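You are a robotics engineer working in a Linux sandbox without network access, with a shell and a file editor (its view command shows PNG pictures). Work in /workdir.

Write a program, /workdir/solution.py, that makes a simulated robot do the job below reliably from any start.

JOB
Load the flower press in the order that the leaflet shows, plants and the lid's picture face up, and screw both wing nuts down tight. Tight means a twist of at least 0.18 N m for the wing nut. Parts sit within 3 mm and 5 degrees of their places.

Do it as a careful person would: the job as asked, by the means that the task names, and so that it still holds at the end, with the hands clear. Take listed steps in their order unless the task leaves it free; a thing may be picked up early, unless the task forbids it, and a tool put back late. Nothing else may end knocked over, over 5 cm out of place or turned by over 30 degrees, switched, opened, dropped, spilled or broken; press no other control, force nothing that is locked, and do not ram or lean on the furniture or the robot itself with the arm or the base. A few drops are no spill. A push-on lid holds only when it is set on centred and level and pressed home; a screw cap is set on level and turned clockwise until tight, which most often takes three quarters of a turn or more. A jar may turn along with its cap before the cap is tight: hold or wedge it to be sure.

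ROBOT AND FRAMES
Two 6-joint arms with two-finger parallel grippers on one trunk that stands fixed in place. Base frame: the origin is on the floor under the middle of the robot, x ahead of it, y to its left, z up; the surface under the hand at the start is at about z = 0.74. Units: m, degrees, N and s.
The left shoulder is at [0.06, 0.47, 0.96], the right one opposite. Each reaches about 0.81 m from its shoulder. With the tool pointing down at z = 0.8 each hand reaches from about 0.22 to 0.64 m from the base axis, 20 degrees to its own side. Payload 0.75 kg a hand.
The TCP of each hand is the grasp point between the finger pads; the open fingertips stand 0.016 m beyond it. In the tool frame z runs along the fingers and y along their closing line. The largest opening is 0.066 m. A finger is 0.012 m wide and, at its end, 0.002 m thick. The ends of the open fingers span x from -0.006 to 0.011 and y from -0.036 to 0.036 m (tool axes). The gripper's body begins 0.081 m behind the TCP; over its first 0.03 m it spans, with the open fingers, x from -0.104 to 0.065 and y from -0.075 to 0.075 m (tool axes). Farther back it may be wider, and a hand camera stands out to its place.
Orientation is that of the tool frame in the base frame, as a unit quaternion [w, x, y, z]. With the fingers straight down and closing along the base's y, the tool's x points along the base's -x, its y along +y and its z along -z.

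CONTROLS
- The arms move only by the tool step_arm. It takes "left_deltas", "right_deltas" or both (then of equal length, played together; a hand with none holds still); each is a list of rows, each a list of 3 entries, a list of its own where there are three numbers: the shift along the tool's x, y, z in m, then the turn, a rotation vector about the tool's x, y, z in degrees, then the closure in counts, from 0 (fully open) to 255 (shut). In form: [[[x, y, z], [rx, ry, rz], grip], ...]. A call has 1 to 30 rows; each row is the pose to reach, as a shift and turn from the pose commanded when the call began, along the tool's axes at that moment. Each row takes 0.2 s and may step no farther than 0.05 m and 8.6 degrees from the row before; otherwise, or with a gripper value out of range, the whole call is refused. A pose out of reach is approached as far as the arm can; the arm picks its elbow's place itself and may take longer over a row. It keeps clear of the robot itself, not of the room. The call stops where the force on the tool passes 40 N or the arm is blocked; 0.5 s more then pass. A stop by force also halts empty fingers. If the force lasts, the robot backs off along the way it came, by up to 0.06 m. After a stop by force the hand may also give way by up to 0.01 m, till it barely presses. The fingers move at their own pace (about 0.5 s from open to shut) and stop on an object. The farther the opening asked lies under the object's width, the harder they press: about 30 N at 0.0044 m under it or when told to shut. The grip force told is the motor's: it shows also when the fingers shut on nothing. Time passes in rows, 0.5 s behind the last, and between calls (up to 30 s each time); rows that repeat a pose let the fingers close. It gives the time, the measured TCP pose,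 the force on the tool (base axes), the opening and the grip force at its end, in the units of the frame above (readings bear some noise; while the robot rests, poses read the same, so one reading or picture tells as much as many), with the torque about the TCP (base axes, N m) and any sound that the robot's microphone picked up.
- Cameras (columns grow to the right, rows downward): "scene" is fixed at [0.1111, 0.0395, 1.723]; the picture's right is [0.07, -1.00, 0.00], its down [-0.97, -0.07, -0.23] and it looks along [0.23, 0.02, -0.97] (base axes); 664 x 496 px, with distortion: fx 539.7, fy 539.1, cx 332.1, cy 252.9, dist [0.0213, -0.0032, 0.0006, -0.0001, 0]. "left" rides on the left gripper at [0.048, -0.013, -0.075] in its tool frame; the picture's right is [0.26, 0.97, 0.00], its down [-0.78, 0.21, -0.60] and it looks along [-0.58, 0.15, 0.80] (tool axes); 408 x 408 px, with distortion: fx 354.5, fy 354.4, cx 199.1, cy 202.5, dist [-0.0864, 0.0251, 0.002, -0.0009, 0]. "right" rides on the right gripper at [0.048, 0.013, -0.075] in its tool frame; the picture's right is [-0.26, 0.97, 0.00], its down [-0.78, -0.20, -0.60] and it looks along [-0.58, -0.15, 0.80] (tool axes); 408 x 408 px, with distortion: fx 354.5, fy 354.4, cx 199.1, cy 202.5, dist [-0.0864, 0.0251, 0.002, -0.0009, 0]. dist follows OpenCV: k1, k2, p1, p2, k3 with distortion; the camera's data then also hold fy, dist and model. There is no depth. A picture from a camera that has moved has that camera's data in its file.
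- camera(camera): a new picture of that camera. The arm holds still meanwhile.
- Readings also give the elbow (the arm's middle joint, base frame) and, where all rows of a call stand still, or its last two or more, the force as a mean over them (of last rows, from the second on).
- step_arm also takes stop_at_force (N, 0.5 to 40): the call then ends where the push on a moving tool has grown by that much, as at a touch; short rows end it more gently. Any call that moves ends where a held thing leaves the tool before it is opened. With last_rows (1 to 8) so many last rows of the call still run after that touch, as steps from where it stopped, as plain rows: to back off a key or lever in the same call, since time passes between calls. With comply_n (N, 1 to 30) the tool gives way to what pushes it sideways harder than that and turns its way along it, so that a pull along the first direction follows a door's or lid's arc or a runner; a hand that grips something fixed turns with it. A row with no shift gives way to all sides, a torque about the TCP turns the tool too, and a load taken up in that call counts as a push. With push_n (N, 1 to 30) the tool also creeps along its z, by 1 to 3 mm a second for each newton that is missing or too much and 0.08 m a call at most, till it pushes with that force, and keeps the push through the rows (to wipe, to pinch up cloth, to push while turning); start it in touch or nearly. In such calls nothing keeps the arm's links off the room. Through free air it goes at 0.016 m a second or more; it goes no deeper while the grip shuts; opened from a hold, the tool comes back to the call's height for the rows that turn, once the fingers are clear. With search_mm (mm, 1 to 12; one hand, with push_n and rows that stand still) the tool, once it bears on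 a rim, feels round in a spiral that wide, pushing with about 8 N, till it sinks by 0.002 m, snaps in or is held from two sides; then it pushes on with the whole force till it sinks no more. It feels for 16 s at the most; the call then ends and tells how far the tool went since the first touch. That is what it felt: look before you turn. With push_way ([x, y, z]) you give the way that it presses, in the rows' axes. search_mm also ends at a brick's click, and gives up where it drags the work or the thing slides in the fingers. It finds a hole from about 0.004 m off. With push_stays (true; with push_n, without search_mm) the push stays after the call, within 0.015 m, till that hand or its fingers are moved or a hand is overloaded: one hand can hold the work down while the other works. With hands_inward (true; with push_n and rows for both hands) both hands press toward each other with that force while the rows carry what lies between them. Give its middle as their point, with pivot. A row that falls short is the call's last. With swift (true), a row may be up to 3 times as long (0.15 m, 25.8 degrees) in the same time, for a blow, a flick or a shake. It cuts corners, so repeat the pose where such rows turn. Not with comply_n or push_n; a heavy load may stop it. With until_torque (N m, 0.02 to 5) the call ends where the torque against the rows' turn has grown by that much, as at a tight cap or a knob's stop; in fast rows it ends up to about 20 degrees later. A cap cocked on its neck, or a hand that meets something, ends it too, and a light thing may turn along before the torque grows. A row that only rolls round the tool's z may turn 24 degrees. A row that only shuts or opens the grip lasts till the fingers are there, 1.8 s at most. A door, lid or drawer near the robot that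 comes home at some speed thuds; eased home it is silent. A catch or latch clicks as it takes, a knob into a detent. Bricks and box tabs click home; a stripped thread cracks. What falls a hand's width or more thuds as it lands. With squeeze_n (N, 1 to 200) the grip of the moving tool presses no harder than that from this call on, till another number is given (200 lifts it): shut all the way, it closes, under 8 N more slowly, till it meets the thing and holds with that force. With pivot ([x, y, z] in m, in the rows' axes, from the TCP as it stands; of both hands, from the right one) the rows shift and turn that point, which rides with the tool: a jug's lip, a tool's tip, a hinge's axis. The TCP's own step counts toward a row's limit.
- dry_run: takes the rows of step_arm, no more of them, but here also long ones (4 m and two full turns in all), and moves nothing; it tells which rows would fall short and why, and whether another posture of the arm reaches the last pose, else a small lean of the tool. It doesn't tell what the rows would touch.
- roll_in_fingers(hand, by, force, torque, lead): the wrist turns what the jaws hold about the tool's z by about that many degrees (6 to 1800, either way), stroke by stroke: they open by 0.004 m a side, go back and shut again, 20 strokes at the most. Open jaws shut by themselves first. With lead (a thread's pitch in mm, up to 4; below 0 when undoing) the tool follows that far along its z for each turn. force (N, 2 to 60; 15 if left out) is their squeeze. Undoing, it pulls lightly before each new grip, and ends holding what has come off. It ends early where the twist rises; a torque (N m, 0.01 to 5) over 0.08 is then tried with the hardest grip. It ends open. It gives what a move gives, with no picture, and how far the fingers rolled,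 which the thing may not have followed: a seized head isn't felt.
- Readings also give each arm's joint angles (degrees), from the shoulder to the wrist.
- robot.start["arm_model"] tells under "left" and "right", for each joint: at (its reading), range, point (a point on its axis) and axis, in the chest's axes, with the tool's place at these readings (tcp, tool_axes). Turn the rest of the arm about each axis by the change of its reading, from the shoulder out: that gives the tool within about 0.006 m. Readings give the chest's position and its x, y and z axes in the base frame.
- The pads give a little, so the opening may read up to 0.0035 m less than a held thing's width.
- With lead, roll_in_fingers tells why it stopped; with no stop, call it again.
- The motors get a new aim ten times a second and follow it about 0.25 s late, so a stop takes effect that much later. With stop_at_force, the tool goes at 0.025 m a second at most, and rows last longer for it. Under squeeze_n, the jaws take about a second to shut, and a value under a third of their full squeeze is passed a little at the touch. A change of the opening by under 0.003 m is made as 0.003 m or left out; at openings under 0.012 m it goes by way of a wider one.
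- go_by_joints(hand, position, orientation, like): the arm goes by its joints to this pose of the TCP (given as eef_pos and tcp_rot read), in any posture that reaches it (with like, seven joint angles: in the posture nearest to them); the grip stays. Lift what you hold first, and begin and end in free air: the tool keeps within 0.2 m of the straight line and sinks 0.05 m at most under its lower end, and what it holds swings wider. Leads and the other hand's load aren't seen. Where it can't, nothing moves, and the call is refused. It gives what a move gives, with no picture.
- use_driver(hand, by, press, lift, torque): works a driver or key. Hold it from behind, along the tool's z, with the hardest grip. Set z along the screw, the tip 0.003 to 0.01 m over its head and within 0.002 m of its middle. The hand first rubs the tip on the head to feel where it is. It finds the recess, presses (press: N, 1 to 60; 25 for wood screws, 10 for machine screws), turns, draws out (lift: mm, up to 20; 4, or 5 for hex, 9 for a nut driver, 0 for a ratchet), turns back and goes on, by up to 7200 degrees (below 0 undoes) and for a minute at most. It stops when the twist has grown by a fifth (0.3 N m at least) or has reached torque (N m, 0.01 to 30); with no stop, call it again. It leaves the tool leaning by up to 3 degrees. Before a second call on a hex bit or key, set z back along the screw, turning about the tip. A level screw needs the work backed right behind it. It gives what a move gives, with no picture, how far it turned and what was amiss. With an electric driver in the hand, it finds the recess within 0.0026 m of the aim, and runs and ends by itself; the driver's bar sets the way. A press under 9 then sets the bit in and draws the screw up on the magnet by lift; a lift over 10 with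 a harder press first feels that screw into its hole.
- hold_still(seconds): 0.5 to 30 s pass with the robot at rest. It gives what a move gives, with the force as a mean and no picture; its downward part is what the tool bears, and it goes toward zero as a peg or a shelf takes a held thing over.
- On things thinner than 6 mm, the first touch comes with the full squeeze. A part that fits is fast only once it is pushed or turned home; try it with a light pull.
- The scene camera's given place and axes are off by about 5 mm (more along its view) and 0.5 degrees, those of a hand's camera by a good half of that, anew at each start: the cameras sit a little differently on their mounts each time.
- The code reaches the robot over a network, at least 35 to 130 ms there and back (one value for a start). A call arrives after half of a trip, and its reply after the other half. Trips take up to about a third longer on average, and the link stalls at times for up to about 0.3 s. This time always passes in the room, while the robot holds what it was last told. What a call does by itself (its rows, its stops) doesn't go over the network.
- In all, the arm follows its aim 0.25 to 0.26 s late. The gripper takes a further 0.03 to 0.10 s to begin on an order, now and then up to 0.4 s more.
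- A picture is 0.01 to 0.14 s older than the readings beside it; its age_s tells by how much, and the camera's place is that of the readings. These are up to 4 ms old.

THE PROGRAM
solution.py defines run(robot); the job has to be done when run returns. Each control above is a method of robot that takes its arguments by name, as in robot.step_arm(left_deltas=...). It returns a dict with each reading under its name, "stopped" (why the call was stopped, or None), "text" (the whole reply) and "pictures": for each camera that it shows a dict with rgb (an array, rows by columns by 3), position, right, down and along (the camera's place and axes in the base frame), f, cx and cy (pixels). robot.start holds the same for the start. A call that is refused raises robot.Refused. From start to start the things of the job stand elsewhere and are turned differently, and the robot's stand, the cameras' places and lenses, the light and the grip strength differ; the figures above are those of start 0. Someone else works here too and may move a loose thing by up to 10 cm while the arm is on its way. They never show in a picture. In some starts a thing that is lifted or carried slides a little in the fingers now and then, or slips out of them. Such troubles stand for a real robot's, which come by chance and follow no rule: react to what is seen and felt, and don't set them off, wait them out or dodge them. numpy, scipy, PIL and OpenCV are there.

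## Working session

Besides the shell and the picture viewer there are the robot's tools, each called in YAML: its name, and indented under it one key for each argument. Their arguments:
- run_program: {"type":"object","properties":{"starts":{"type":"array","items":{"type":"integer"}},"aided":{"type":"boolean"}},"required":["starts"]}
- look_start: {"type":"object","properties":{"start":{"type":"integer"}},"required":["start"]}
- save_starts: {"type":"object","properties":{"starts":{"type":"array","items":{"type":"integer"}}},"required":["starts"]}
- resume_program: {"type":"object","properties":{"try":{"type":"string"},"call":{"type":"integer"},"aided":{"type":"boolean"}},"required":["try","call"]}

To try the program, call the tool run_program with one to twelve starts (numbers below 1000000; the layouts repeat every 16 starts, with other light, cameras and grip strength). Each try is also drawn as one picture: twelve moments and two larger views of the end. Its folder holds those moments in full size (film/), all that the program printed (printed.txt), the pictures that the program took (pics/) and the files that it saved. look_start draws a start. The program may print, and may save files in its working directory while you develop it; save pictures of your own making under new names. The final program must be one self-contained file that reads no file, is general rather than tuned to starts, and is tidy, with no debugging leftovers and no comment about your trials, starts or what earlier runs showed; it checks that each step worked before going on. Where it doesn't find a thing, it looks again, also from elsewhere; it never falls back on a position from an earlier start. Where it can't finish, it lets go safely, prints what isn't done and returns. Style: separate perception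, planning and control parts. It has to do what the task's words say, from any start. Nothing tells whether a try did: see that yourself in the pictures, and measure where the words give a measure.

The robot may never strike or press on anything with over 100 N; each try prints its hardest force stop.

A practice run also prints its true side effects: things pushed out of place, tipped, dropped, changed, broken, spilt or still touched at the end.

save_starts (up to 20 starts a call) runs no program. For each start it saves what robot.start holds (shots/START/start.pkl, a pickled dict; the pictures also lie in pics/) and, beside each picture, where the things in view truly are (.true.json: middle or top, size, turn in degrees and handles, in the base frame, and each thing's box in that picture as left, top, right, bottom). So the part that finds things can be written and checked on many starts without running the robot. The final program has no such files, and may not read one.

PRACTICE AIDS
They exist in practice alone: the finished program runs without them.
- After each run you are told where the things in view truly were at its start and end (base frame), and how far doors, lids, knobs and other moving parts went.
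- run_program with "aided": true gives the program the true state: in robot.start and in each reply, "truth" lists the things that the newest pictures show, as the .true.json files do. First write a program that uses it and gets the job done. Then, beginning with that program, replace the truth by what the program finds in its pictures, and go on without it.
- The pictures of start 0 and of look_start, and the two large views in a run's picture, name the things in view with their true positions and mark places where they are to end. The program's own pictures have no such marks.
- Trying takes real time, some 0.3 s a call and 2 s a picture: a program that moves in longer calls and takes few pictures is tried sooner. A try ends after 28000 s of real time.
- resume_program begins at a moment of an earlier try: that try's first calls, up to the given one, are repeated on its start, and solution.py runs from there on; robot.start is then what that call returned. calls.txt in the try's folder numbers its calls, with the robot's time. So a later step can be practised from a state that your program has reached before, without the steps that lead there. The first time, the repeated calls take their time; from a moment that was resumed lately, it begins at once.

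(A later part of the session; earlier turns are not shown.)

```bash
cd /workdir; cat src/70_control.py src/80_skills.py; cat dev/dbg.py
```

```text
# ======================================================================================================
# Control: moving soft arms, and taking pictures
# ======================================================================================================

class Arm:
    """Drives one arm so that its readings come to wanted values, in spite of sag and friction."""

    FRICTION = np.array([0.25, 0.7, 0.45, 0.15, 0.2, 0.25]) * DEG
    SAG = np.array([0, -0.146, -0.18, 0, 0, 0]) * DEG  # for each N m of load
    ROWS = 24

    def __init__(self, rig, side):
        self.rig, self.side, self.hand = rig, side, rig.scene.hands[side]
        self.kinematics = self.hand.kinematics
        self.closure, self.bias = 0, np.zeros(6)
        self.command = self.kinematics.forward(self.hand.q)

    def _lead(self, q, way):
        return self.SAG * self.kinematics.load(q) + self.FRICTION * way + self.bias

    def send(self, poses, **options):
        """One call through these commanded poses."""
        steps = [inverse(self.command) @ pose for pose in poses]
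        rows = [[step[:3, 3].round(6).tolist(), np.degrees(rotation_vector(step[:3, :3])).round(4).tolist(),
                 self.closure] for step in steps]
        reply = self.rig.call("step_arm", **{self.side + "_deltas": rows}, **options)
        self.command = poses[-1]
        if reply["stopped"]:
            self.command, self.bias = self.kinematics.forward(self.hand.q), np.zeros(6)
            raise Stopped("the %s arm was %s" % (self.side, reply["stopped"]))
        if "out of reach" in reply["text"]:
            self.command = self.kinematics.forward(self.hand.q + self._lead(self.hand.q, 0))
            raise Trouble("the %s arm fell short of a pose" % self.side)

    def play(self, poses, **options):
        """Go through commanded poses, with steps put in where they lie far apart, and come to rest."""
        rows, before = [], self.command
        for pose in poses:
            step = twist_to(pose, before)
            count = int(max(np.linalg.norm(step[:3]) / 0.045, np.linalg.norm(step[3:]) / (8 * DEG))) + 1
            rows += [nudged(before, step * i / count) for i in range(1, count + 1)]
            before = pose
        rows.append(before)
        for first in range(0, len(rows), self.ROWS):
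            self.send(rows[first:first + self.ROWS], **options)

    def follow(self, path, learn=True, **options):
        """Go through postures, and learn from where the arm comes to rest.

        A joint that has to turn is led by its friction; one that has not is left slack, so that it sticks.
        """
        poses, before, way = [], self.hand.q, np.zeros(6)
        for q in path:
            way = np.clip(way + (q - before) / (0.02 * DEG), -1, 1)
            poses.append(self.kinematics.forward(q + self._lead(q, way)))
            before = q
        self.play(poses, **options)
        if learn:
            short = np.clip(before - self.hand.q, -3 * DEG, 3 * DEG)
            self.bias += np.where(np.abs(short) > self.FRICTION, 0.8, 0.45) * short

    def sweep(self, stops):
        """Go to postures in turn, with all joints turning evenly."""
        path, start = [], self.hand.q
        for end in stops:
            length = np.linalg.norm(self.kinematics.forward(end)[:3, 3] - self.kinematics.forward(start)[:3, 3])
            path += list(between(start, end, eased(2 + max(length / 0.025, np.linalg.norm(end - start) / (5 * DEG)))))
            start = end
        self.follow(path)

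    def travel(self, goal):
        """Go to a posture by a free way."""
        self.sweep(Room(self.rig.scene, self.side).route(goal))

    def postures(self, tools):
        path = [self.hand.posture(tool, margin=-1.0) for tool in tools]
        if any(q is None for q in path):
            raise Trouble("the %s arm cannot reach" % self.side)
        return path

    def go_to(self, tool):
        """Take the tool to a true pose by a free way."""
        self.travel(self.postures([tool])[0])

    def move(self, tool, pace=0.008):
        """Take the tool straight to a true pose, by about pace metres a row."""
        start = self.hand.pose()
        step = twist_to(tool, start)
        count = 1 + max(np.linalg.norm(step[:3]) / pace, np.linalg.norm(step[3:]) / (4 * DEG))
        self.follow(self.postures([nudged(start, step * share) for share in eased(count)]))

    def settle(self, tool, within=1.2 * MM):
        """Go slowly to a true pose nearby, and again while friction leaves the tool short of it."""
        for _ in range(4):
            self.move(tool, 0.003)
            error = twist_to(tool, self.hand.pose())
            if np.linalg.norm(error[:3]) < within and np.linalg.norm(error[3:]) < 2 * DEG:
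                return

    def rise(self, height=0.05):
        """Take the tool up, and toward the shoulder as far as its reach asks for that."""
        tool = self.hand.pose()
        inward = unit((self.kinematics.shoulder - tool[:3, 3]) * [1, 1, 0])
        goals = [frame(origin=height * (UP + share * inward)) @ tool for share in (0, 0.1, 0.3, 0.6)]
        self.move(next((goal for goal in goals if self.hand.posture(goal, margin=-0.5) is not None), goals[-1]))

    def wind(self):
        return self.kinematics.wind(self.hand.q)

    def swing(self, end, rate, sink=0.0, **options):
        """Roll the tool about the upright through the fingertips to a true pose, told to stand lower by sink."""
        start = self.hand.pose()
        angle = self.wind() - self.kinematics.wind(self.postures([end])[0])
        step, count = twist_to(turned(end, -angle), start), int(abs(angle) / rate) + 1
        shares = np.r_[np.arange(1, count + 1) / count, 1]
        self.follow(self.postures([raised(turned(nudged(start, step * share), angle * share), -sink)
                                   for share in shares]), learn=False, **options)

    def twist(self):
        """The torque with which the work resists a clockwise turn, the wrist's friction included."""
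        return self.rig.reply[self.side + "_ft_torque"][2]

    def as_commanded(self, twist):
        """The change of the command that truly moves the tool by this twist."""
        q = self.hand.q
        true = self.kinematics.jacobian(self.hand.true_joints(q))
        return self.kinematics.jacobian(q) @ np.linalg.solve(true, twist)

    def slide(self, offset, pace=0.004, **options):
        """Shift the command without turning it, which disturbs the arm least."""
        step = np.r_[self.as_commanded(np.r_[offset, 0, 0, 0])[:3], 0, 0, 0]
        self.play([nudged(self.command, step * share) for share in eased(1 + np.linalg.norm(offset) / pace)], **options)

    def way_down(self, tool=None):
        """The step for each unit of height on the line along which the tool is lowered, and the directions out from
        the shoulder and across. The line slants, so that every big joint has to turn and none of them sticks."""
        outward = unit(((self.command if tool is None else tool)[:3, 3] - self.kinematics.shoulder) * [1, 1, 0])
        return UP - 0.3 * outward, outward, np.cross(UP, outward)

    def off_aim(self, misses):
        """How badly some points miss their places, as a share of what friction lets be expected."""
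        line, outward, across = self.way_down()
        level = misses - np.outer(misses[:, 2], line)
        return max(np.hypot(level @ outward / 0.75, level @ across / 0.5).max(), np.abs(misses[:, 2]).max() / 1.7) / MM

    def home_in(self, tool, points):
        """Come down the slanted line onto a true pose, until some points of the tool frame stand at their places.

        Friction leaves the joints the same way behind after the same approach, so each approach corrects the last.
        """
        line, _, across = self.way_down()
        approach = [0.020 * line + aside * across for aside in (0.007, 0.007, 0.002)]
        approach += [height * line for height in np.linspace(0.020, 0, 6)]
        for attempt in range(8):
            error = twist_to(tool, self.hand.pose())
            misses = apply(tool, points) - apply(self.hand.pose(), points)
            if attempt and self.off_aim(misses) < 0.7 + 0.1 * attempt:
                return
            askew = self.off_aim(misses - misses.mean(0)) > 0.65 or np.linalg.norm(error[3:]) > 1.5 * DEG
            change = self.as_commanded(error) if askew else self.as_commanded(np.r_[misses.mean(0), 0, 0, 0])
            change *= np.repeat([1, askew], 3) * (1.0 if np.abs(misses).max() > 1.5 * MM else 0.6)
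            start, goal = raised(self.command, 0.012), nudged(self.command, change)
            if askew:
                self.play([start, raised(goal, 0.016)])
            self.play([raised(goal, 0.016) if askew else start] + [frame(origin=offset) @ goal for offset in approach])

    def set_gap(self, gap, squeeze=200):
        """Open or shut the fingers; with a gap of 0 they hold what they meet with this force."""
        self.closure = int(np.clip(round((OPEN_GAP - gap) / (0.2615 * MM)), 0, 255))
        self.send([self.command] * 3, squeeze_n=squeeze)


def eased(count):
    """Shares of a way, for about that many rows that start and end gently."""
    shares = np.arange(1, int(count) + 1) / int(count)
    return shares * shares * (3 - 2 * shares)


class Rig:
    """The robot: passes calls on and keeps the scene's hands in step with the readings."""

    def __init__(self, robot):
        self.robot, self.scene, self.reply = robot, Scene(robot.start), robot.start
        self.arms = {side: Arm(self, side) for side in SIDES}

    def call(self, name, **arguments):
        try:
            self.reply = getattr(self.robot, name)(**arguments)
        except self.robot.Refused as refusal:
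            raise Trouble("%s was refused: %s" % (name, refusal))
        for side, hand in self.scene.hands.items():
            hand.moved_to(hand.kinematics.read(self.reply, side), self.reply[side + "_finger_gap"])
        return self.reply

    def view(self, name):
        return View(self.robot.camera(camera=name)["pictures"][name], self.scene.cameras[name])

    def look(self, name, **options):
        return self.scene.register(self.view(name), **options)


# ======================================================================================================
# Control II: skills, each of which looks whether it has worked
# ======================================================================================================

SQUEEZE = {"card": 7, "pansy": 4, "fern": 4, "lid": 30, "nut": 15, "hardest": 200}  # N
NUDGE = spread((1.5, 1.5, 0.05), (0.05, 0.05, 0.8))  # how far a lying thing may move unseen
SLIP = spread(1.2, 2)  # and a held one
STILL = np.zeros(6)
HOVER = 0.0035  # how high over the bolts' tips a thing is aimed
TRIALS = np.array([(0, 0), (0, 0), (0, -0.7), (0, 0.7), (-0.7, 0), (0.7, 0)]) * MM  # and how far off them


class Worker:
    """Looks around, and takes things up and puts them down."""

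    def __init__(self, robot):
        self.rig = Rig(robot)
        self.scene, self.arms = self.rig.scene, self.rig.arms
        self.origins = {}  # for each hand that holds something, the tool's pose at which it may let go

    def watch(self, cameras, doubts):
        self.scene.follow([self.rig.view(name) for name in cameras], doubts)

    def park(self, side):
        goal = parking_posture(self.scene, side)
        if np.abs(goal - self.arms[side].hand.q).max() > 4 * DEG:
            self.arms[side].travel(goal)

    def face(self, side, points, distances, elevations, liking=None):
        """Bring a hand's camera to a place from which it sees some points. Tells whether there is such a place."""
        goal = viewpoint(Room(self.scene, side), points, distances, elevations, liking)
        if goal is not None:
            self.arms[side].travel(goal)
        return goal is not None

    def find_kit(self):
        """Look for the kit from the scene camera, and else from the hands."""
        for camera in ("scene",) + SIDES:
            if camera in SIDES:
                self.face(camera, ring(0.3, 12, BOARD_Z) + [*WORK_MIDDLE, 0], (0.45, 0.5, 0.55), (55, 65, 75))
            view = self.rig.view(camera)
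            if self.scene.find_kit(view):
                self.scene.find_resting_plates(self.scene.sight(view))
            if camera in SIDES:
                self.park(camera)
            if self.scene.board:
                return
        raise Trouble("the flower press is not to be seen")

    def survey(self, scatter=0.0):
        """Find everything afresh, from several places; scatter shifts these places at random."""
        scene, sights = self.scene, []

        def look(camera):
            view = self.rig.view(camera)
            if scene.register(view) or not scene.vague(view.camera):
                sights.append(scene.sight(view))

        for side in SIDES:
            self.park(side)
        if not scene.board:
            self.find_kit()
        look("scene")
        for side in SIDES:
            for points, distances, elevations in survey_views(scene, side, scatter):
                if self.face(side, points, distances, elevations):
                    look(side)
            self.park(side)
        if not scene.find_press(sights):
            raise Trouble("the press is not to be seen")
        if len(scene.stack) < len(LEAFLET_ORDER):
            scene.find_plates(sights)
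        scene.find_nuts(sights)

    def examine(self, nut):
        """Look at a nut closely, from two sides."""
        spot = apply(nut.pose(), NUT.middle)
        side = min(SIDES, key=lambda side: self.scene.hands[side].distance(spot))
        self.park(OTHER[side])
        sights = []

        def apart(camera):
            return sum(-0.5 * abs(np.arccos(camera[:3, 2] @ sight.to_camera[2, :3] * 0.999) - 0.8) for sight in sights)

        for elevations in ((35, 45), (45, 60, 75)):
            if (self.face(side, spot + ring(0.02, 8), (0.17, 0.21, 0.26), elevations, apart)
                    or self.face(side, spot + ring(0.02, 8), (0.3, 0.36), (35, 50, 65), apart)):
                view = self.rig.view(side)
                self.scene.register(view, without=[nut])
                sights.append(self.scene.sight(view))
        self.scene.examine_nut(nut, sights)
        self.rig.look(side)

    def review_press(self, side):
        """Stand back and find the press again, which may have turned or slid."""
        scene = self.scene
        self.face(side, apply(scene.base.pose(), BASE.rim), (0.26, 0.32, 0.38), (45, 60))
        views = [self.rig.view(camera) for camera in (side, "scene")]
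        for view in views:
            scene.register(view, without=scene.press())
        if not scene.find_press([scene.sight(view) for view in views]):
            raise Trouble("the press is not where it was")

    def reach_for(self, thing, grip):
        """Bring the open fingers around a thing, looking at it on the way down."""
        arm, moving = self.arms[grip.side], self.scene.base if thing.holder else thing
        self.park(OTHER[grip.side])
        arm.go_to(raised(thing.pose() @ grip.tool, 0.045))
        arm.set_gap(min(grip.width + LEEWAY, OPEN_GAP))
        self.watch([grip.side, "scene"], {moving: NUDGE})
        arm.move(raised(thing.pose() @ grip.tool, 0.020))
        self.watch([grip.side], {moving: 0.3 * NUDGE})
        arm.move(raised(thing.pose() @ grip.tool, 0.005), 0.004)
        arm.settle(thing.pose() @ grip.tool)
        self.rig.look(grip.side)

    def clasp(self, grip, squeeze):
        self.origins[grip.side] = self.arms[grip.side].hand.pose()
        self.arms[grip.side].set_gap(0, squeeze)
        self.check_hold(grip)

    def check_hold(self, grip):
        if abs(self.arms[grip.side].hand.gap - grip.width) > 0.004:
            raise Trouble("the %s hand does not hold what it should" % grip.side)

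    def let_go(self, grip, width=None):
        self.arms[grip.side].set_gap(min((width or grip.width) + 0.016, OPEN_GAP))
        self.origins.pop(grip.side, None)

    def take(self, thing, grip):
        """Lift a loose thing, and see how it sits in the fingers."""
        arm = self.arms[grip.side]
        self.reach_for(thing, grip)
        self.clasp(grip, SQUEEZE[thing.kind])
        thing.put(thing.pose(), spread(2, 6) if thing.kind == "nut" else spread(1.5, 2), arm.hand)
        self.rig.look(grip.side)
        arm.rise(0.045)
        self.check_hold(grip)
        self.watch([grip.side], {thing: SLIP})

    def set_down(self, thing, grip):
        """Lower a held thing until it touches the floor at its goal, and leave it there."""
        arm = self.arms[grip.side]
        arm.go_to(raised(grip.goal @ inverse(thing.local()), 0.04))
        self.check_hold(grip)
        self.watch([grip.side], {thing: SLIP})
        tool = raised(grip.goal @ inverse(thing.local()), MM)
        arm.move(raised(tool, 0.008))
        arm.settle(tool, 2 * MM)
        self.let_go(grip)
        thing.put(grip.goal, spread(3, 10) if thing.kind == "nut" else spread((2, 2, 0.3), (0.3, 0.2, 1.5)))
        arm.rise()
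        arm.set_gap(OPEN_GAP)

    def hold_over_bolts(self, thing, grip, place, bores):
        """Bring the bores of a held thing to just above the bolts, on the line down, while the other hand watches.

        The place is the thing's pose in the base's frame when it is level with the bolts' tips.
        """
        scene, arm, cameras = self.scene, self.arms[grip.side], [grip.side, OTHER[grip.side]]

        def tool(height):
            level = scene.base.pose() @ place @ inverse(thing.local())
            line, outward, _ = arm.way_down(level)
            return frame(origin=height * line - 0.3 * MM * outward) @ level

        if np.linalg.norm((tool(0) - arm.hand.pose())[:3, 3]) > 0.035:
            arm.go_to(tool(0.024))
            if not self.face(cameras[1], *watching_view(thing, scene.base.pose() @ place)):
                raise Trouble("the bolts cannot be watched")
        self.check_hold(grip)
        self.watch(cameras, {scene.base: NUDGE, thing: SLIP})
        arm.move(tool(HOVER + 0.003), 0.005)
        for attempt in range(6):
            arm.home_in(tool(HOVER), apply(thing.local(), bores))
            self.watch(cameras, {thing: 0.25 * SLIP})
            misses = apply(thing.pose(), bores) - apply(tool(HOVER) @ thing.local(), bores)
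            if arm.off_aim(misses) < 1.15 + 0.15 * attempt:
                return
        raise Trouble("the %s does not come to rest over the bolts" % thing.kind)

    def thread(self, thing, grip, place, bores, depth, gone_on):
        """Lower the bores of a held thing by a depth over the bolts' tips, and try again until their offsets from
        the tips tell that it has gone on. Gives these offsets."""
        scene, arm = self.scene, self.arms[grip.side]

        def offsets():
            return apply(inverse(scene.base.pose()) @ thing.pose(), bores) - apply(place, bores)

        for x, y in TRIALS:
            self.hold_over_bolts(thing, grip, shift(x, y) @ place, bores)
            origin = self.origins.pop(grip.side)  # what may be on the bolts is let go there after a mishap
            arm.slide(-(depth + offsets()[:, 2].mean()) * arm.way_down()[0], 0.003)
            self.watch([grip.side, OTHER[grip.side]], {thing: SLIP, scene.base: 0.4 * NUDGE})
            if gone_on(offsets()):
                return offsets()
            arm.play([frame(origin=0.008 * arm.way_down()[0]) @ raised(arm.command, rise) for rise in (0, 0.012)])
            self.origins[grip.side] = origin
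        raise Trouble("the %s does not go onto the bolts" % thing.kind)

    def recover(self):
        """Put back whatever is in the hands, open them and take them up."""
        for side, arm in self.arms.items():
            origin = self.origins.pop(side, None)
            steps = [arm.rise, lambda: arm.go_to(raised(origin, 0.04)), lambda: arm.move(raised(origin, 0.002), 0.004)]
            away = origin is not None and np.linalg.norm((origin - arm.hand.pose())[:3, 3]) > 0.008
            opened = arm.hand.gap + 0.016 if arm.hand.gap > 0.003 else 0.0
            steps = steps * bool(away and opened) + [lambda: arm.set_gap(opened), arm.rise, lambda: arm.set_gap(OPEN_GAP)]
            for step in steps:
                try:
                    step()
                except Trouble as trouble:
                    print("While letting go:", trouble)
            self.scene.pieces = [thing for thing in self.scene.pieces if thing.holder is not arm.hand]


# ---------------- debugging aids
import pickle, time, traceback
np.set_printoptions(precision=1, suppress=True, linewidth=200)
KIND={'corrugated card':'card','pansy blotter':'pansy','fern blotter':'fern','flower press lid':'lid','wing nut':'nut','flower press base':'base'}
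def md(t): return t/spread(1,1)
DBG=dict(prof=True,n=0,truth=None,calls=0,save=True,depth=0,t=0)
def log(*a):
    with open('log.txt','a') as f: print('%4d %4.0f'%(DBG['calls'],DBG['t']),' '*DBG['depth'],*a,file=f)
_print=print
def print(*a,**k):
    _print(*a,**k)
    if not k: log('PRINT',*a)
def draw(view,fit=None,sc=2):
    im=cv2.resize((255*(view.image[:,:,::-1]/255)**.75).astype(np.uint8),None,fx=sc,fy=sc,interpolation=cv2.INTER_CUBIC)
    for e in (fit.edges if fit else []):
        if not len(e.points): continue
        u=view.project(apply(e.thing.pose(),e.points))
        for q,o in zip(u,fit.agreeing[e.thing]): cv2.circle(im,tuple(np.round(((q+.5)*sc-.5)*16).astype(int)),14,(255,255,0) if o else (255,0,255),-1,cv2.LINE_AA,4)
    return im
def _view(self,name):
    r=self.robot.camera(camera=name);DBG['calls']+=1;t=r.get('truth');DBG['truth']=(t['things'] if isinstance(t,dict) else t) or []
    if DBG.get('rec') is not None: DBG['rec'].append(dict(cam=name,pic=r['pictures'][name],q={s:h.q for s,h in self.scene.hands.items()},gap={s:h.gap for s,h in self.scene.hands.items()},truth=DBG['truth']))
    v=View(r['pictures'][name],self.scene.cameras[name]);v.name=name;DBG['n']+=1;v.n=DBG['calls'];v.truth=DBG['truth'];return v
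Rig.view=_view
_call=Rig.call
def call(self,name,**a):
    DBG['calls']+=1;r=_call(self,name,**a);DBG['t']=r['time_s'];return r
Rig.call=call
def vs_truth(sc,things,T):
    out=[];b=[t for t in T if t['name']=='flower press board']
    off=np.r_[np.array(b[0]['centre'][:2])-sc.board.pose()[:2,3],0] if b else DBG.get('off',np.zeros(3));DBG['off']=off
    for p in things:
        c=apply(p.pose(),NUT.middle if p.kind=='nut' else (0,0,.011) if p.kind=='base' else (0,0,-p.shape.thickness/2))+off
        C=[t for t in T if KIND.get(t['name'])==p.kind]
        if not C: continue
        t=min(C,key=lambda t:np.linalg.norm(t['centre']-c))
        out.append('%s%s y%.0f t%.0f/%d'%(p.kind,((c-t['centre'])/MM).round().astype(int),wrapped(heading(p.pose())-t['yaw']*DEG,np.pi)/DEG,slant(p.pose())/DEG,t['tilt']))
    return ' '.join(out)
_reg=Scene.register
def reg(self,view,*a,**k):
    f=_reg(self,view,*a,**k)
    log('pic',view.name,'FAILED' if f is None else '%.2f %d | '%f.share()+' '.join('%s %d/%d'%(t.kind,*c) for t,c in f.support.items() if c[1]>14 and t.kind not in('rest','board')))
    if DBG['save']: cv2.imwrite('v%04d_%s.jpg'%(view.n,view.name),draw(view,f,1.5),[cv2.IMWRITE_JPEG_QUALITY,85])
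    return f
Scene.register=reg
_follow=Scene.follow
def follow(self,views,doubts):
    try: _follow(self,views,doubts)
    finally:
        if views[0].truth: log('  vs',vs_truth(self,doubts,[t for v in views for t in v.truth]))
Scene.follow=follow
class _P(pickle.Pickler):
    def persistent_id(self,o):
        for k,v in _SH.items():
            if o is v: return k
        if isinstance(o,type) and globals().get(o.__name__) is o and o.__module__==Scene.__module__: return o.__name__
_SH=dict(NUT=NUT,BASE=BASE,BOARD=BOARD,REST=REST,**{'PLATES["%s"]'%k:v for k,v in PLATES.items()})
class _U(pickle.Unpickler):
    def persistent_load(self,k): return eval(k,globals())
def dump(job,name):
    with open(name+'.pkl','wb') as f: _P(f).dump((job.scene,{s:(a.command,a.bias,a.closure) for s,a in job.arms.items()},{k:v for k,v in job.__dict__.items() if k not in('rig','scene','arms')},DBG['calls']))
def short(a):
    if isinstance(a,Thing): return '%s@%s'%(a.kind,(a.pose()[:3,3]/MM).round().astype(int))+(' t%.0f'%(slant(a.pose())/DEG))
    if isinstance(a,Grip): return 'grip(%s w%.0f lean%.0f x%.0f c%.1f)'%(a.side,a.width/MM,slant(a.tool@DOWN)/DEG,apply(a.tool,FINGERTIP)[0]/MM,a.cost)+('->%s t%.0f lean%.0f'%((a.goal[:3,3]/MM).round().astype(int),slant(a.goal)/DEG,slant(a.goal@a.tool@DOWN)/DEG) if a.goal is not None else '')
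    if isinstance(a,np.ndarray): return str(a[:3,3]/MM) if a.shape==(4,4) else ''
    return str(a) if isinstance(a,(str,int,float,bool,np.bool_)) else ''
def traced(cls,*names):
    for name in names:
        def wrap(fn,name):
            def f(self,*a,**k):
                log(name.upper(),*[short(x) for x in a]);DBG['depth']+=2
                try: r=fn(self,*a,**k)
                except Trouble as e:
                    log('!!',str(e)[:200]);raise
                finally: DBG['depth']-=2
                if name in('survey','examine'):
                    log('=>',*[short(p) for p in [self.scene.base]+self.scene.pieces if p not in self.scene.stack and (name=='survey' or p is a[0])])
                    if DBG['truth']: log('  vs',vs_truth(self.scene,[p for p in self.scene.pieces if p not in self.scene.stack and (name=='survey' or p is a[0])],DBG.get('scene_truth',[])if name=='survey' else DBG['truth']))
                if name in('_search','seat','stroke','tighten','find_press'): log('->',r)
                return r
            return f
        setattr(cls,name,wrap(getattr(cls,name),name))
traced(Worker,'survey','examine','take','set_down','hold_over_bolts','recover')
traced(Job,'load','move_nut','start_nut','screw_down','stroke','slide_press','check_nuts','put_aside')
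traced(Scene,'_search','seat','find_press')
_survey=Worker.survey
def survey(self,*a,**k):
    name='survey%04d'%DBG['calls'];dump(self,name);DBG['rec']=[]
    try: _survey(self,*a,**k)
    finally: pickle.dump(DBG['rec'],open(name+'_views.pkl','wb'));DBG['rec']=None
Worker.survey=survey
_f2=Scene._fit_to
def _ft(self,sights,things):
    r=_f2(self,sights,things)
    if len(things)==1 and things[0] not in self.pieces: log('pic cand',short(things[0]),'share %.2f'%r)
    return r
Scene._fit_to=_ft
_v2=Rig.view
def _view2(self,name):
    v=_v2(self,name)
    if name=='scene': DBG['scene_truth']=v.truth
    return v
Rig.view=_view2
_thread=Worker.thread
def thread(self,thing,grip,place,bores,depth,gone_on):
    def g(at):
        r=gone_on(at);log('AT',at.ravel()/MM,r);return r
    return _thread(self,thing,grip,place,bores,depth,g)
Worker.thread=thread
_off=Arm.off_aim
def off_aim(self,m):
    r=_off(self,m);import sys
    if sys._getframe(1).f_code.co_name=='hold_over_bolts' or abs(m.mean(0)).max()>1e-9:
        l,o,a=self.way_down();log('miss' if sys._getframe(1).f_code.co_name=='hold_over_bolts' else '  aim',np.c_[(m-np.outer(m[:,2],l))@o,(m-np.outer(m[:,2],l))@a,m[:,2]].ravel()/MM,'%.2f'%r)
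    return r
Arm.off_aim=off_aim
def TT(r):
    t=r.get('truth');t=(t['things'] if isinstance(t,dict) else t) or []
    return ' | '.join('%s %s y%.0f'%(x['name'][-4:],(np.array(x['centre'])*1000).round().astype(int),x['yaw']) for x in t if x['name']=='flower press base' or (x['name']=='wing nut' and x['centre'][2]>.78))
_twist=Arm.twist
def twist(self):
    t=_twist(self)
    if DBG.get('tw')!=DBG['calls']: DBG['tw']=DBG['calls'];log('twist %.2f wind %.0f gap %.1f z%.1f'%(t,self.wind()/DEG,self.hand.gap/MM,apply(self.hand.pose(),FINGERTIP)[2]/MM),self.rig.reply[self.side+'_ft_force'],TT(self.rig.reply))
    return t
Arm.twist=twist
_step=Job.step
def step(self):
    dump(self,'s%04d'%DBG['calls']);t0=time.time();_step(self)
Job.step=step
_send=Arm.send
def send(self,poses,**o):
    try: _send(self,poses,**o)
    finally:
        r=self.rig.reply;extra=' '.join(l for l in r['text'].split('\n') if not (l.startswith('stops so far') and not r['stopped']) and not l.startswith(('left_','right_','time_s','chest','left joints allow','right joints allow')))[:300]
        with open('moves.txt','a') as f: f.write('%d %s n%d q %s cmd-q %s F %s gap %.1f %s\n'%(DBG['calls'],self.side[0],len(poses),self.hand.q/DEG,(self.kinematics.posture(poses[-1])-self.hand.q)/DEG,r[self.side+'_ft_force'],self.hand.gap*1000,extra))
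        if extra.strip(): log('TEXT',extra[:200])
Arm.send=send
_run=run
def run(robot):
    import cProfile;t0=time.time();pr=cProfile.Profile() if DBG.get('prof') else None
    if pr: pr.enable()
    try: _run(robot)
    except Exception: print(traceback.format_exc()[-900:])
    if pr: pr.disable();pr.dump_stats('prof.out')
    print('calls',DBG['calls'],'robot s %.0f'%DBG['t'],'real s %.0f'%(time.time()-t0),'cpu %.0f'%time.process_time())
def resume_from(path):
    def init(self,robot):
        self.rig=rig=Rig.__new__(Rig);rig.robot=robot;rig.scene,A,rest,DBG['calls']=_U(open(path,'rb')).load();rig.reply=robot.start;rig.arms={s:Arm(rig,s) for s in SIDES}
        for s,a in rig.arms.items(): a.command,a.bias,a.closure=A[s]
        self.scene,self.arms=rig.scene,rig.arms;self.__dict__.update(rest);keep=set(self.examined);survey=Job.survey
        def once(self,*a,**k): Job.survey=survey;self.examined|=keep
        Job.survey=once
    Job.__init__=init
```

```bash
cd /workdir; cat src/40_scene.py
```

```text
# ======================================================================================================
# Perception III: the scene as a whole
# ======================================================================================================

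SEATED = spread((0.6, 0.6, 0.2), (0.1, 0.1, 0.4))  # the play of a plate on the stack


class Scene:
    """The robot's hands and cameras, the kit, and the plates and nuts, all in one belief."""

    def __init__(self, start):
        self.belief, self.rng = Belief(), np.random.default_rng(0)
        self.hands = {}
        self.cameras = {"scene": Thing(self.belief, picture_pose(start["pictures"]["scene"]), spread(8, 0.6))}
        for side in SIDES:
            kinematics = Kinematics(start["arm_model"][side], np.array(start["chest position"]))
            self.hands[side] = Hand(self.belief, kinematics, kinematics.read(start, side))
            self.cameras[side] = self._hand_camera(side, start)
        self.board, self.base, self.fixtures, self.pieces = None, None, [], []
        self.stack, self.tight = [], []

    def _hand_camera(self, side, start):
        """A hand's camera, placed in the tool frame by where it sees its own fingers."""
        camera = Thing(self.belief, CAMERA_MOUNTS[side], spread((2.2, 1.6, 4), 0.3))
        fingers = Thing(self.belief, np.eye(4), shape=Fingers(side, start[side + "_finger_gap"]))
        fit = Fit(View(start["pictures"][side], camera), [fingers], list, (25, 15, 8, 4, 3, 2, 2))
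        fit.keep() if fit.share()[0] > 0.4 else fit.undo()
        camera.holder = self.hands[side]
        return camera

    def kit(self):
        """The kit's frame: the place of the base on the board."""
        return self.board.pose() @ inverse(BOARD_PLACE)

    def loose(self, *kinds):
        return [thing for thing in self.pieces if thing.kind in kinds and not thing.holder]

    def held(self, side):
        return [thing for thing in self.pieces if thing.holder is self.hands[side]]

    def mounted(self):
        return [thing for thing in self.pieces if thing.kind == "nut" and thing.holder is self.base]

    def press(self):
        return [self.base] + self.stack + self.mounted()

    def top(self):
        return (self.stack or [self.base])[-1]

    def marks(self):
        """What the press is known by: its base, and its top plate unless that is a card, which looks like the base."""
        return [self.base] + [plate for plate in self.stack[-1:] if plate.kind != "card"]

    def stack_height(self):
        return sum(plate.shape.thickness for plate in self.stack)

    def nut_on(self, bolt):
        """The nut that sits on a bolt, or None."""
        return next((nut for nut in self.mounted() if nut.local()[0, 3] * HOLES[bolt, 0] > 0), None)

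    def play_under(self, nut):
        """How high over the stack a nut stands on its bolt."""
        return nut.local()[2, 3] - self.stack_height()

    def slabs(self, ignore=()):
        return [(thing.shape, thing.pose()) for thing in self.fixtures + self.pieces
                if thing.kind != "nut" and not thing.carried() and thing not in ignore]

    def screens(self, hands=True):
        """Everything that can hide something, with its owner."""
        things = [thing for thing in self.fixtures + self.pieces if thing is not self.board]
        return ([(thing, part) for thing in things for part in thing.parts()]
                + [(None, part) for hand in self.hands.values() if hands for part in hand.parts()])

    def sight(self, view):
        leaflet = [(LEAFLET, self.kit())] if self.board else []
        return Sight(view, leaflet + [part for hand in self.hands.values() for part in hand.parts()])

    def vague(self, camera):
        return np.sqrt(np.diag(self.belief.doubt(camera))[3:].max()) > 0.5 * DEG

    def register(self, view, without=()):
        """Correct the belief by a picture. Gives the fit, or None where the picture agrees too little with it.

        A plate or nut that is not where it was believed to be is left out, so that it misleads nothing else.
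        """
        unseen = set(self.stack).difference(self.marks()).union(without)
        things = [thing for thing in self.fixtures + self.pieces if thing not in unseen]
        landmarks = [thing for thing in things if thing.kind not in ("rest", "nut") and not thing.carried()]
        near = view.camera.pose()[2, 3] < TABLE_Z + 0.2
        reaches = (14, 8, 5, 3, 2) if near else (8, 5, 3, 2, 1.5)
        for search in [True] if self.vague(view.camera) else [False, True]:
            guess = search_camera(view, landmarks, self.rng) if search else None
            fit = Fit(view, things, self.screens, reaches, guess)
            lost = [thing for thing in things if thing in self.pieces + [self.base]
                    and fit.support[thing][0] < 0.3 * fit.support[thing][1] - 3]
            if 0 < len(lost) <= 3:
                fit.undo()
                fit = Fit(view, [thing for thing in things if thing not in lost], self.screens, reaches, guess)
            share, count = fit.share()
            if share > 0.45 and count > 25:
                fit.keep()
                return fit
            fit.undo()
        return None

    def find_kit(self, view):
        """Look for the board with the base on it. Tells whether it was found."""
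        sights, area = [self.sight(view)], grid((0.1, 0.9), (-0.6, 0.7), 0.005, BASE_Z)
        pose = scan(sights, PATTERNS["kit"], area, np.arange(-135, -44, 3) * DEG, 1)[0]
        pose, match = seek(sights, PATTERNS["kit"], pose, spread((4, 4, 0), (0, 0, 1.5)), self.rng)
        if match < 0.35:
            return False
        self.board = Thing(self.belief, pose @ BOARD_PLACE, spread((20, 20, 0), (0, 0, 3)), shape=BOARD, kind="board")
        on_board = inverse(BOARD_PLACE)
        self.base = Thing(self.belief, on_board, spread((0.2, 0.2, 0.05), (0.02, 0.02, 0.1)), self.board, BASE, "base")
        self.fixtures = [self.board, self.base]
        self.fixtures += [Thing(self.belief, on_board @ place, None, self.board, REST, "rest") for place in REST_PLACES]
        Fit(sights[0].view, self.fixtures[:2], self.screens, (4, 3, 2))
        for thing in self.fixtures[:2]:
            thing.anchor, self.belief.mean[thing.own] = thing.local(), 0
        return True

    def _area(self):
        middle = self.board.pose()[:2, 3]
        return grid(middle[0] + np.array([-0.3, 0.3]), middle[1] + np.array([-0.42, 0.42]), 0.004, REST_Z + 0.003)

    def _add(self, kind, pose, deviations):
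        self.pieces.append(Thing(self.belief, pose, deviations, shape=PLATES.get(kind, NUT), kind=kind))
        return self.pieces[-1]

    def _fit_to(self, sights, things):
        """Fit the outlines of some slabs to sights. Gives the share of them that was found, the ends counting half."""
        counts = np.array([[0, 1], [0, 1]])
        for sight in sights if things else ():
            screens = [(None, part) for part in sight.screens]
            fit = Fit(sight.view, things, lambda: screens + self.screens(hands=False), (4, 3, 2, 1.5))
            fit.keep()
            for edges in fit.edges:
                long = np.isin(edges.edge, (1, 3))
                counts += [(fit.agreeing[edges.thing][part].sum(), part.sum()) for part in (long, ~long)]
        return np.mean(counts[:, 0] / counts[:, 1])

    def find_press(self, sights):
        """Put the press where its outline fits the sights best. Tells whether it is seen."""
        def state():
            return self.belief.mean.copy(), self.belief.covariance.copy(), self.base.anchor

        before, best = state(), (0.55, state(), False)
        for pose in self._press_guesses(sights):
            self.move_press(pose, 2)
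            best = max(best, (self._fit_to(sights, self.marks()), state(), True), key=lambda entry: entry[0])
            self.belief.mean, self.belief.covariance, self.base.anchor = copy.deepcopy(before)
            if best[0] > 0.8:
                break
        _, (self.belief.mean, self.belief.covariance, self.base.anchor), seen = best
        return seen

    def _press_guesses(self, sights):
        """Poses that the press may have: the one it had, then those that the colours of its top speak for."""
        was, top = self.base.pose(), self.marks()[-1]
        pattern, start = PATTERNS[top.kind], top.pose()
        yield was
        for reach in (1, 4):
            yield seek(sights, pattern, start, reach * spread((10, 10, 0), (0, 0, 7)), self.rng)[0] @ inverse(start) @ was
        for pose in scan(sights, pattern, self._area(), heading(start) + np.arange(-88, 89, 8) * DEG, 4):
            pose[2, 3] = start[2, 3]
            yield seek(sights, pattern, pose, spread((8, 8, 0), (0, 0, 5)), self.rng)[0] @ inverse(start) @ was

    def move_press(self, pose, doubt):
        """Take the press as standing on the board at about this pose, within a doubt in millimetres."""
        level = shift(*pose[:2, 3], BASE_Z) @ turn(z=heading(pose))
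        self.base.put(level, spread((doubt, doubt, 0.05), (0.02, 0.02, 0.7 * doubt)), self.board)

    def find_plates(self, sights):
        """Find afresh the plates that are not yet counted to the stack; first the lid, which may cover others."""
        self.pieces = [thing for thing in self.pieces if thing in self.stack or thing.kind == "nut"]
        wanted = LEAFLET_ORDER[len(self.stack):]
        for kind in dict.fromkeys(reversed(wanted)):
            found = sorted(self._candidates(sights, kind, wanted.count(kind) + 1), key=lambda entry: -entry[0])
            self.pieces += [plate for _, plate in found[:wanted.count(kind)]]
        self._fit_to(sights, self.loose(*PLATES))
        for plate in self.loose(*PLATES):
            self._settle(plate)

    def _candidates(self, sights, kind, count):
        """Plates of a kind that both colours and edges speak for, each with its merit."""
        shape, guesses = PLATES[kind], []
        seat = self.base.pose() @ shift(z=self.stack_height() + shape.thickness)
        for pose in scan(sights, PATTERNS[kind], self._area(), np.arange(0, 360, 8) * DEG, count):
            over_press = np.linalg.norm((pose - seat)[:2, 3]) < 0.04
            pose[2, 3] = seat[2, 3] + 0.010 if over_press else REST_Z + shape.thickness
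            pose, match = seek(sights, PATTERNS[kind], pose, spread((5, 5, 16 if over_press else 6), 5), self.rng)
            backward = kind != "fern" and pose[:3, 0] @ seat[:3, 0] < 0
            guesses.append((pose @ turn(z=np.pi * backward), spread(3, 3), match, over_press))
        if kind == LEAFLET_ORDER[len(self.stack)]:
            guesses.append((seat, SEATED, rating(sights, PATTERNS[kind], seat[None])[0], True))
        found, best_over_press = [], []
        for pose, deviations, match, over_press in guesses:
            if match > 0.45 and not (over_press and kind == self.top().kind):
                plate = Thing(self.belief, pose, deviations, shape=shape, kind=kind)
                share = self._fit_to(sights, [plate])
                underside = apply(raised(plate.pose(), -shape.thickness), shape.border)
                sunk = (floor(self.slabs(self.loose(*PLATES)), underside) - underside[:, 2]).max()
                if share > (0.6 if over_press else 0.4) and sunk < (0.003 if over_press else 0.010):
                    (best_over_press if over_press else found).append((match + share - 0.3 * over_press, plate))
        return found + sorted(best_over_press, key=lambda entry: entry[0])[-1:]

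    def find_resting_plates(self, sight):
        """Find the plates that lie squarely on rests. One sight is enough for that, as their height is known."""
        for place in REST_PLACES:
            options = [(kind, self.kit() @ place @ shift(z=PLATES[kind].thickness)) for kind in PLATES]
            found = [(kind, *seek([sight], PATTERNS[kind], pose, spread((4, 4, 0), (0, 0, 3)), self.rng))
                     for kind, pose in options]
            kind, pose, match = max(found, key=lambda entry: entry[2])
            if match > 0.65:
                self._add(kind, pose, spread((5, 5, 0.3), (0.3, 0.2, 2)))

    def _settle(self, plate):
        """A plate that is seen to lie about level on the table, the board or a rest, does so exactly."""
        pose = plate.pose()
        under = floor(self.slabs(self.pieces), apply(pose, np.r_[plate.shape.border, ring(0.005, 4)])).max()
        height = under + plate.shape.thickness
        if abs(pose[2, 3] - height) < 2.5 * MM and slant(pose) < 3.5 * DEG and under < REST_Z + MM:
            plate.put(shift(*pose[:2, 3], height) @ turn(z=heading(pose)), spread((2, 2, 0.4), (0.3, 0.2, 1)))
        else:
            plate.put(pose, spread(2, (3, 3, 1.5)))

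    def seat(self, plate):
        """Count a plate to the stack if it is the next one and lies flat on the stack. Tells whether it does."""
        local, height = inverse(self.base.pose()) @ plate.pose(), self.stack_height() + plate.shape.thickness
        place = shift(z=height) @ turn(z=np.pi * (local[0, 0] < 0))
        seated = (plate.kind == LEAFLET_ORDER[len(self.stack)]
                  and np.abs(apply(local, HOLES) - apply(place, HOLES)).max() < 2.5 * MM)
        if seated:
            pose = self.base.pose() @ shift(*local[:2, 3], height) @ turn(z=heading(local))
            plate.put(pose, SEATED, self.base)
            self.stack.append(plate)
        return seated

    def find_nuts(self, sights):
        """Find afresh, and roughly, the nuts that are not yet tight."""
        self.pieces = [thing for thing in self.pieces if thing.kind != "nut" or thing in self.tight]
        area = self._area()
        area[..., 2] = floor(self.slabs(), area.reshape(-1, 3)).reshape(area.shape[:2]) + 0.008
        found = [find_nut(sights, spot, self.rng) for spot in red_spots(sights, area)[:4]]
        for pose, match in sorted(found, key=lambda entry: -entry[1]):
            others = [thing.pose()[:3, 3] for thing in self.pieces if thing.kind == "nut"]
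            if match > 0.35 and len(others) < 2 and all(np.linalg.norm(pose[:3, 3] - other) > 0.025 for other in others):
                self._add("nut", pose, spread(3, 15))

    def examine_nut(self, nut, sights):
        """Find from close sights just how a nut lies or stands. One that stands on a bolt belongs to the press."""
        pose, match = find_nut(sights, apply(nut.pose(), NUT.middle), self.rng)
        if match < 0.55:
            raise Trouble("a nut is not where it was")
        nut.put(pose, spread(1.2, 4))
        bolts = np.linalg.norm((apply(self.base.pose(), HOLES) - pose[:3, 3])[:, :2], axis=1)
        under = floor(self.slabs(), pose[None, :3, 3])[0]
        if slant(pose) < 15 * DEG and bolts.min() < 3 * MM:
            self.mount(nut, bolts.argmin(), pose)
        elif slant(pose) < 15 * DEG and abs(pose[2, 3] - under) < 2.5 * MM:
            nut.put(shift(*pose[:2, 3], under) @ turn(z=heading(pose)), spread((1, 1, 0.2), (0.3, 0.3, 3)))

    def mount(self, nut, bolt, pose):
        """Take a nut as standing on a bolt, with about the height and heading of a pose."""
        local = inverse(self.base.pose()) @ pose
        height = np.clip(local[2, 3], self.stack_height(), BOLT_Z - BASE_Z)
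        nut.put(self.base.pose() @ shift(*HOLES[bolt, :2], height) @ turn(z=heading(local)),
                spread((0.4, 0.4, 0.6), (0.6, 0.6, 4)), self.base)

    def drag_press(self, nut, bolt, pose):
        """Take a nut as standing on a bolt at a pose, and the press as having gone there with it."""
        self.move_press(shift(*(pose[:3, 3] - apply(self.base.pose(), HOLES[bolt]))[:2]) @ self.base.pose(), 1)
        self.mount(nut, bolt, pose)

    def follow_nut(self, nut, bolt, view):
        """Find a nut that is being screwed down. How far the press has turned under it is left open."""
        height = nut.pose()[2, 3]
        if not self._search(nut, nut.pose(), [self.sight(view)]):
            raise Trouble("the nut is not where it was")
        self.register(view, without=[thing for thing in self.press() if thing is not nut])
        self.drag_press(nut, bolt, raised(nut.pose(), height - nut.pose()[2, 3]))

    def follow(self, views, doubts):
        """Correct the poses of things that may have moved by these doubts; search for those that fit no picture."""
        for thing, deviations in doubts.items():
            thing.loosen(deviations)
        before = {thing: thing.local() for thing in doubts}
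        lost = self._unconfirmed(doubts, views)
        for thing in lost:
            start = thing.holder.pose() @ before[thing] if thing.holder else before[thing]
            if not self._search(thing, start, [self.sight(view) for view in views]):
                raise Trouble("the %s is not where it was" % thing.kind)
        if lost:
            self._unconfirmed(lost, views)

    def _unconfirmed(self, things, views):
        """Register pictures, and give the things that some of them miss and none of them shows."""
        fits, lost = [self.register(view) for view in views], []
        for thing in things:
            shown = self.marks() + self.mounted() if thing is self.base else [thing]
            verdicts = [fit.verdict(part) if fit else False for fit in fits for part in shown]
            if False in verdicts and True not in verdicts:
                lost.append(thing)
        return lost

    def _search(self, thing, start, sights):
        """Search for a thing near a pose. Tells whether it was found."""
        if thing is self.base:
            return self.find_press(sights)
        wide = spread(5, 10) if thing.carried() else spread((5, 5, 0.5), (1, 1, 6))
        if thing.kind == "nut":
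            guesses = [start] + list(scattered(np.tile(start, (200, 1, 1)), np.diag(1.5 * wide), self.rng))
            pose, match = seek_nut(sights, guesses, 0.5 * wide, self.rng)
        else:
            pose, match = seek(sights, PATTERNS[thing.kind], start, wide, self.rng)
        if match > 0.55:
            thing.put(pose, 0.3 * wide, thing.holder)
        return match > 0.55
```

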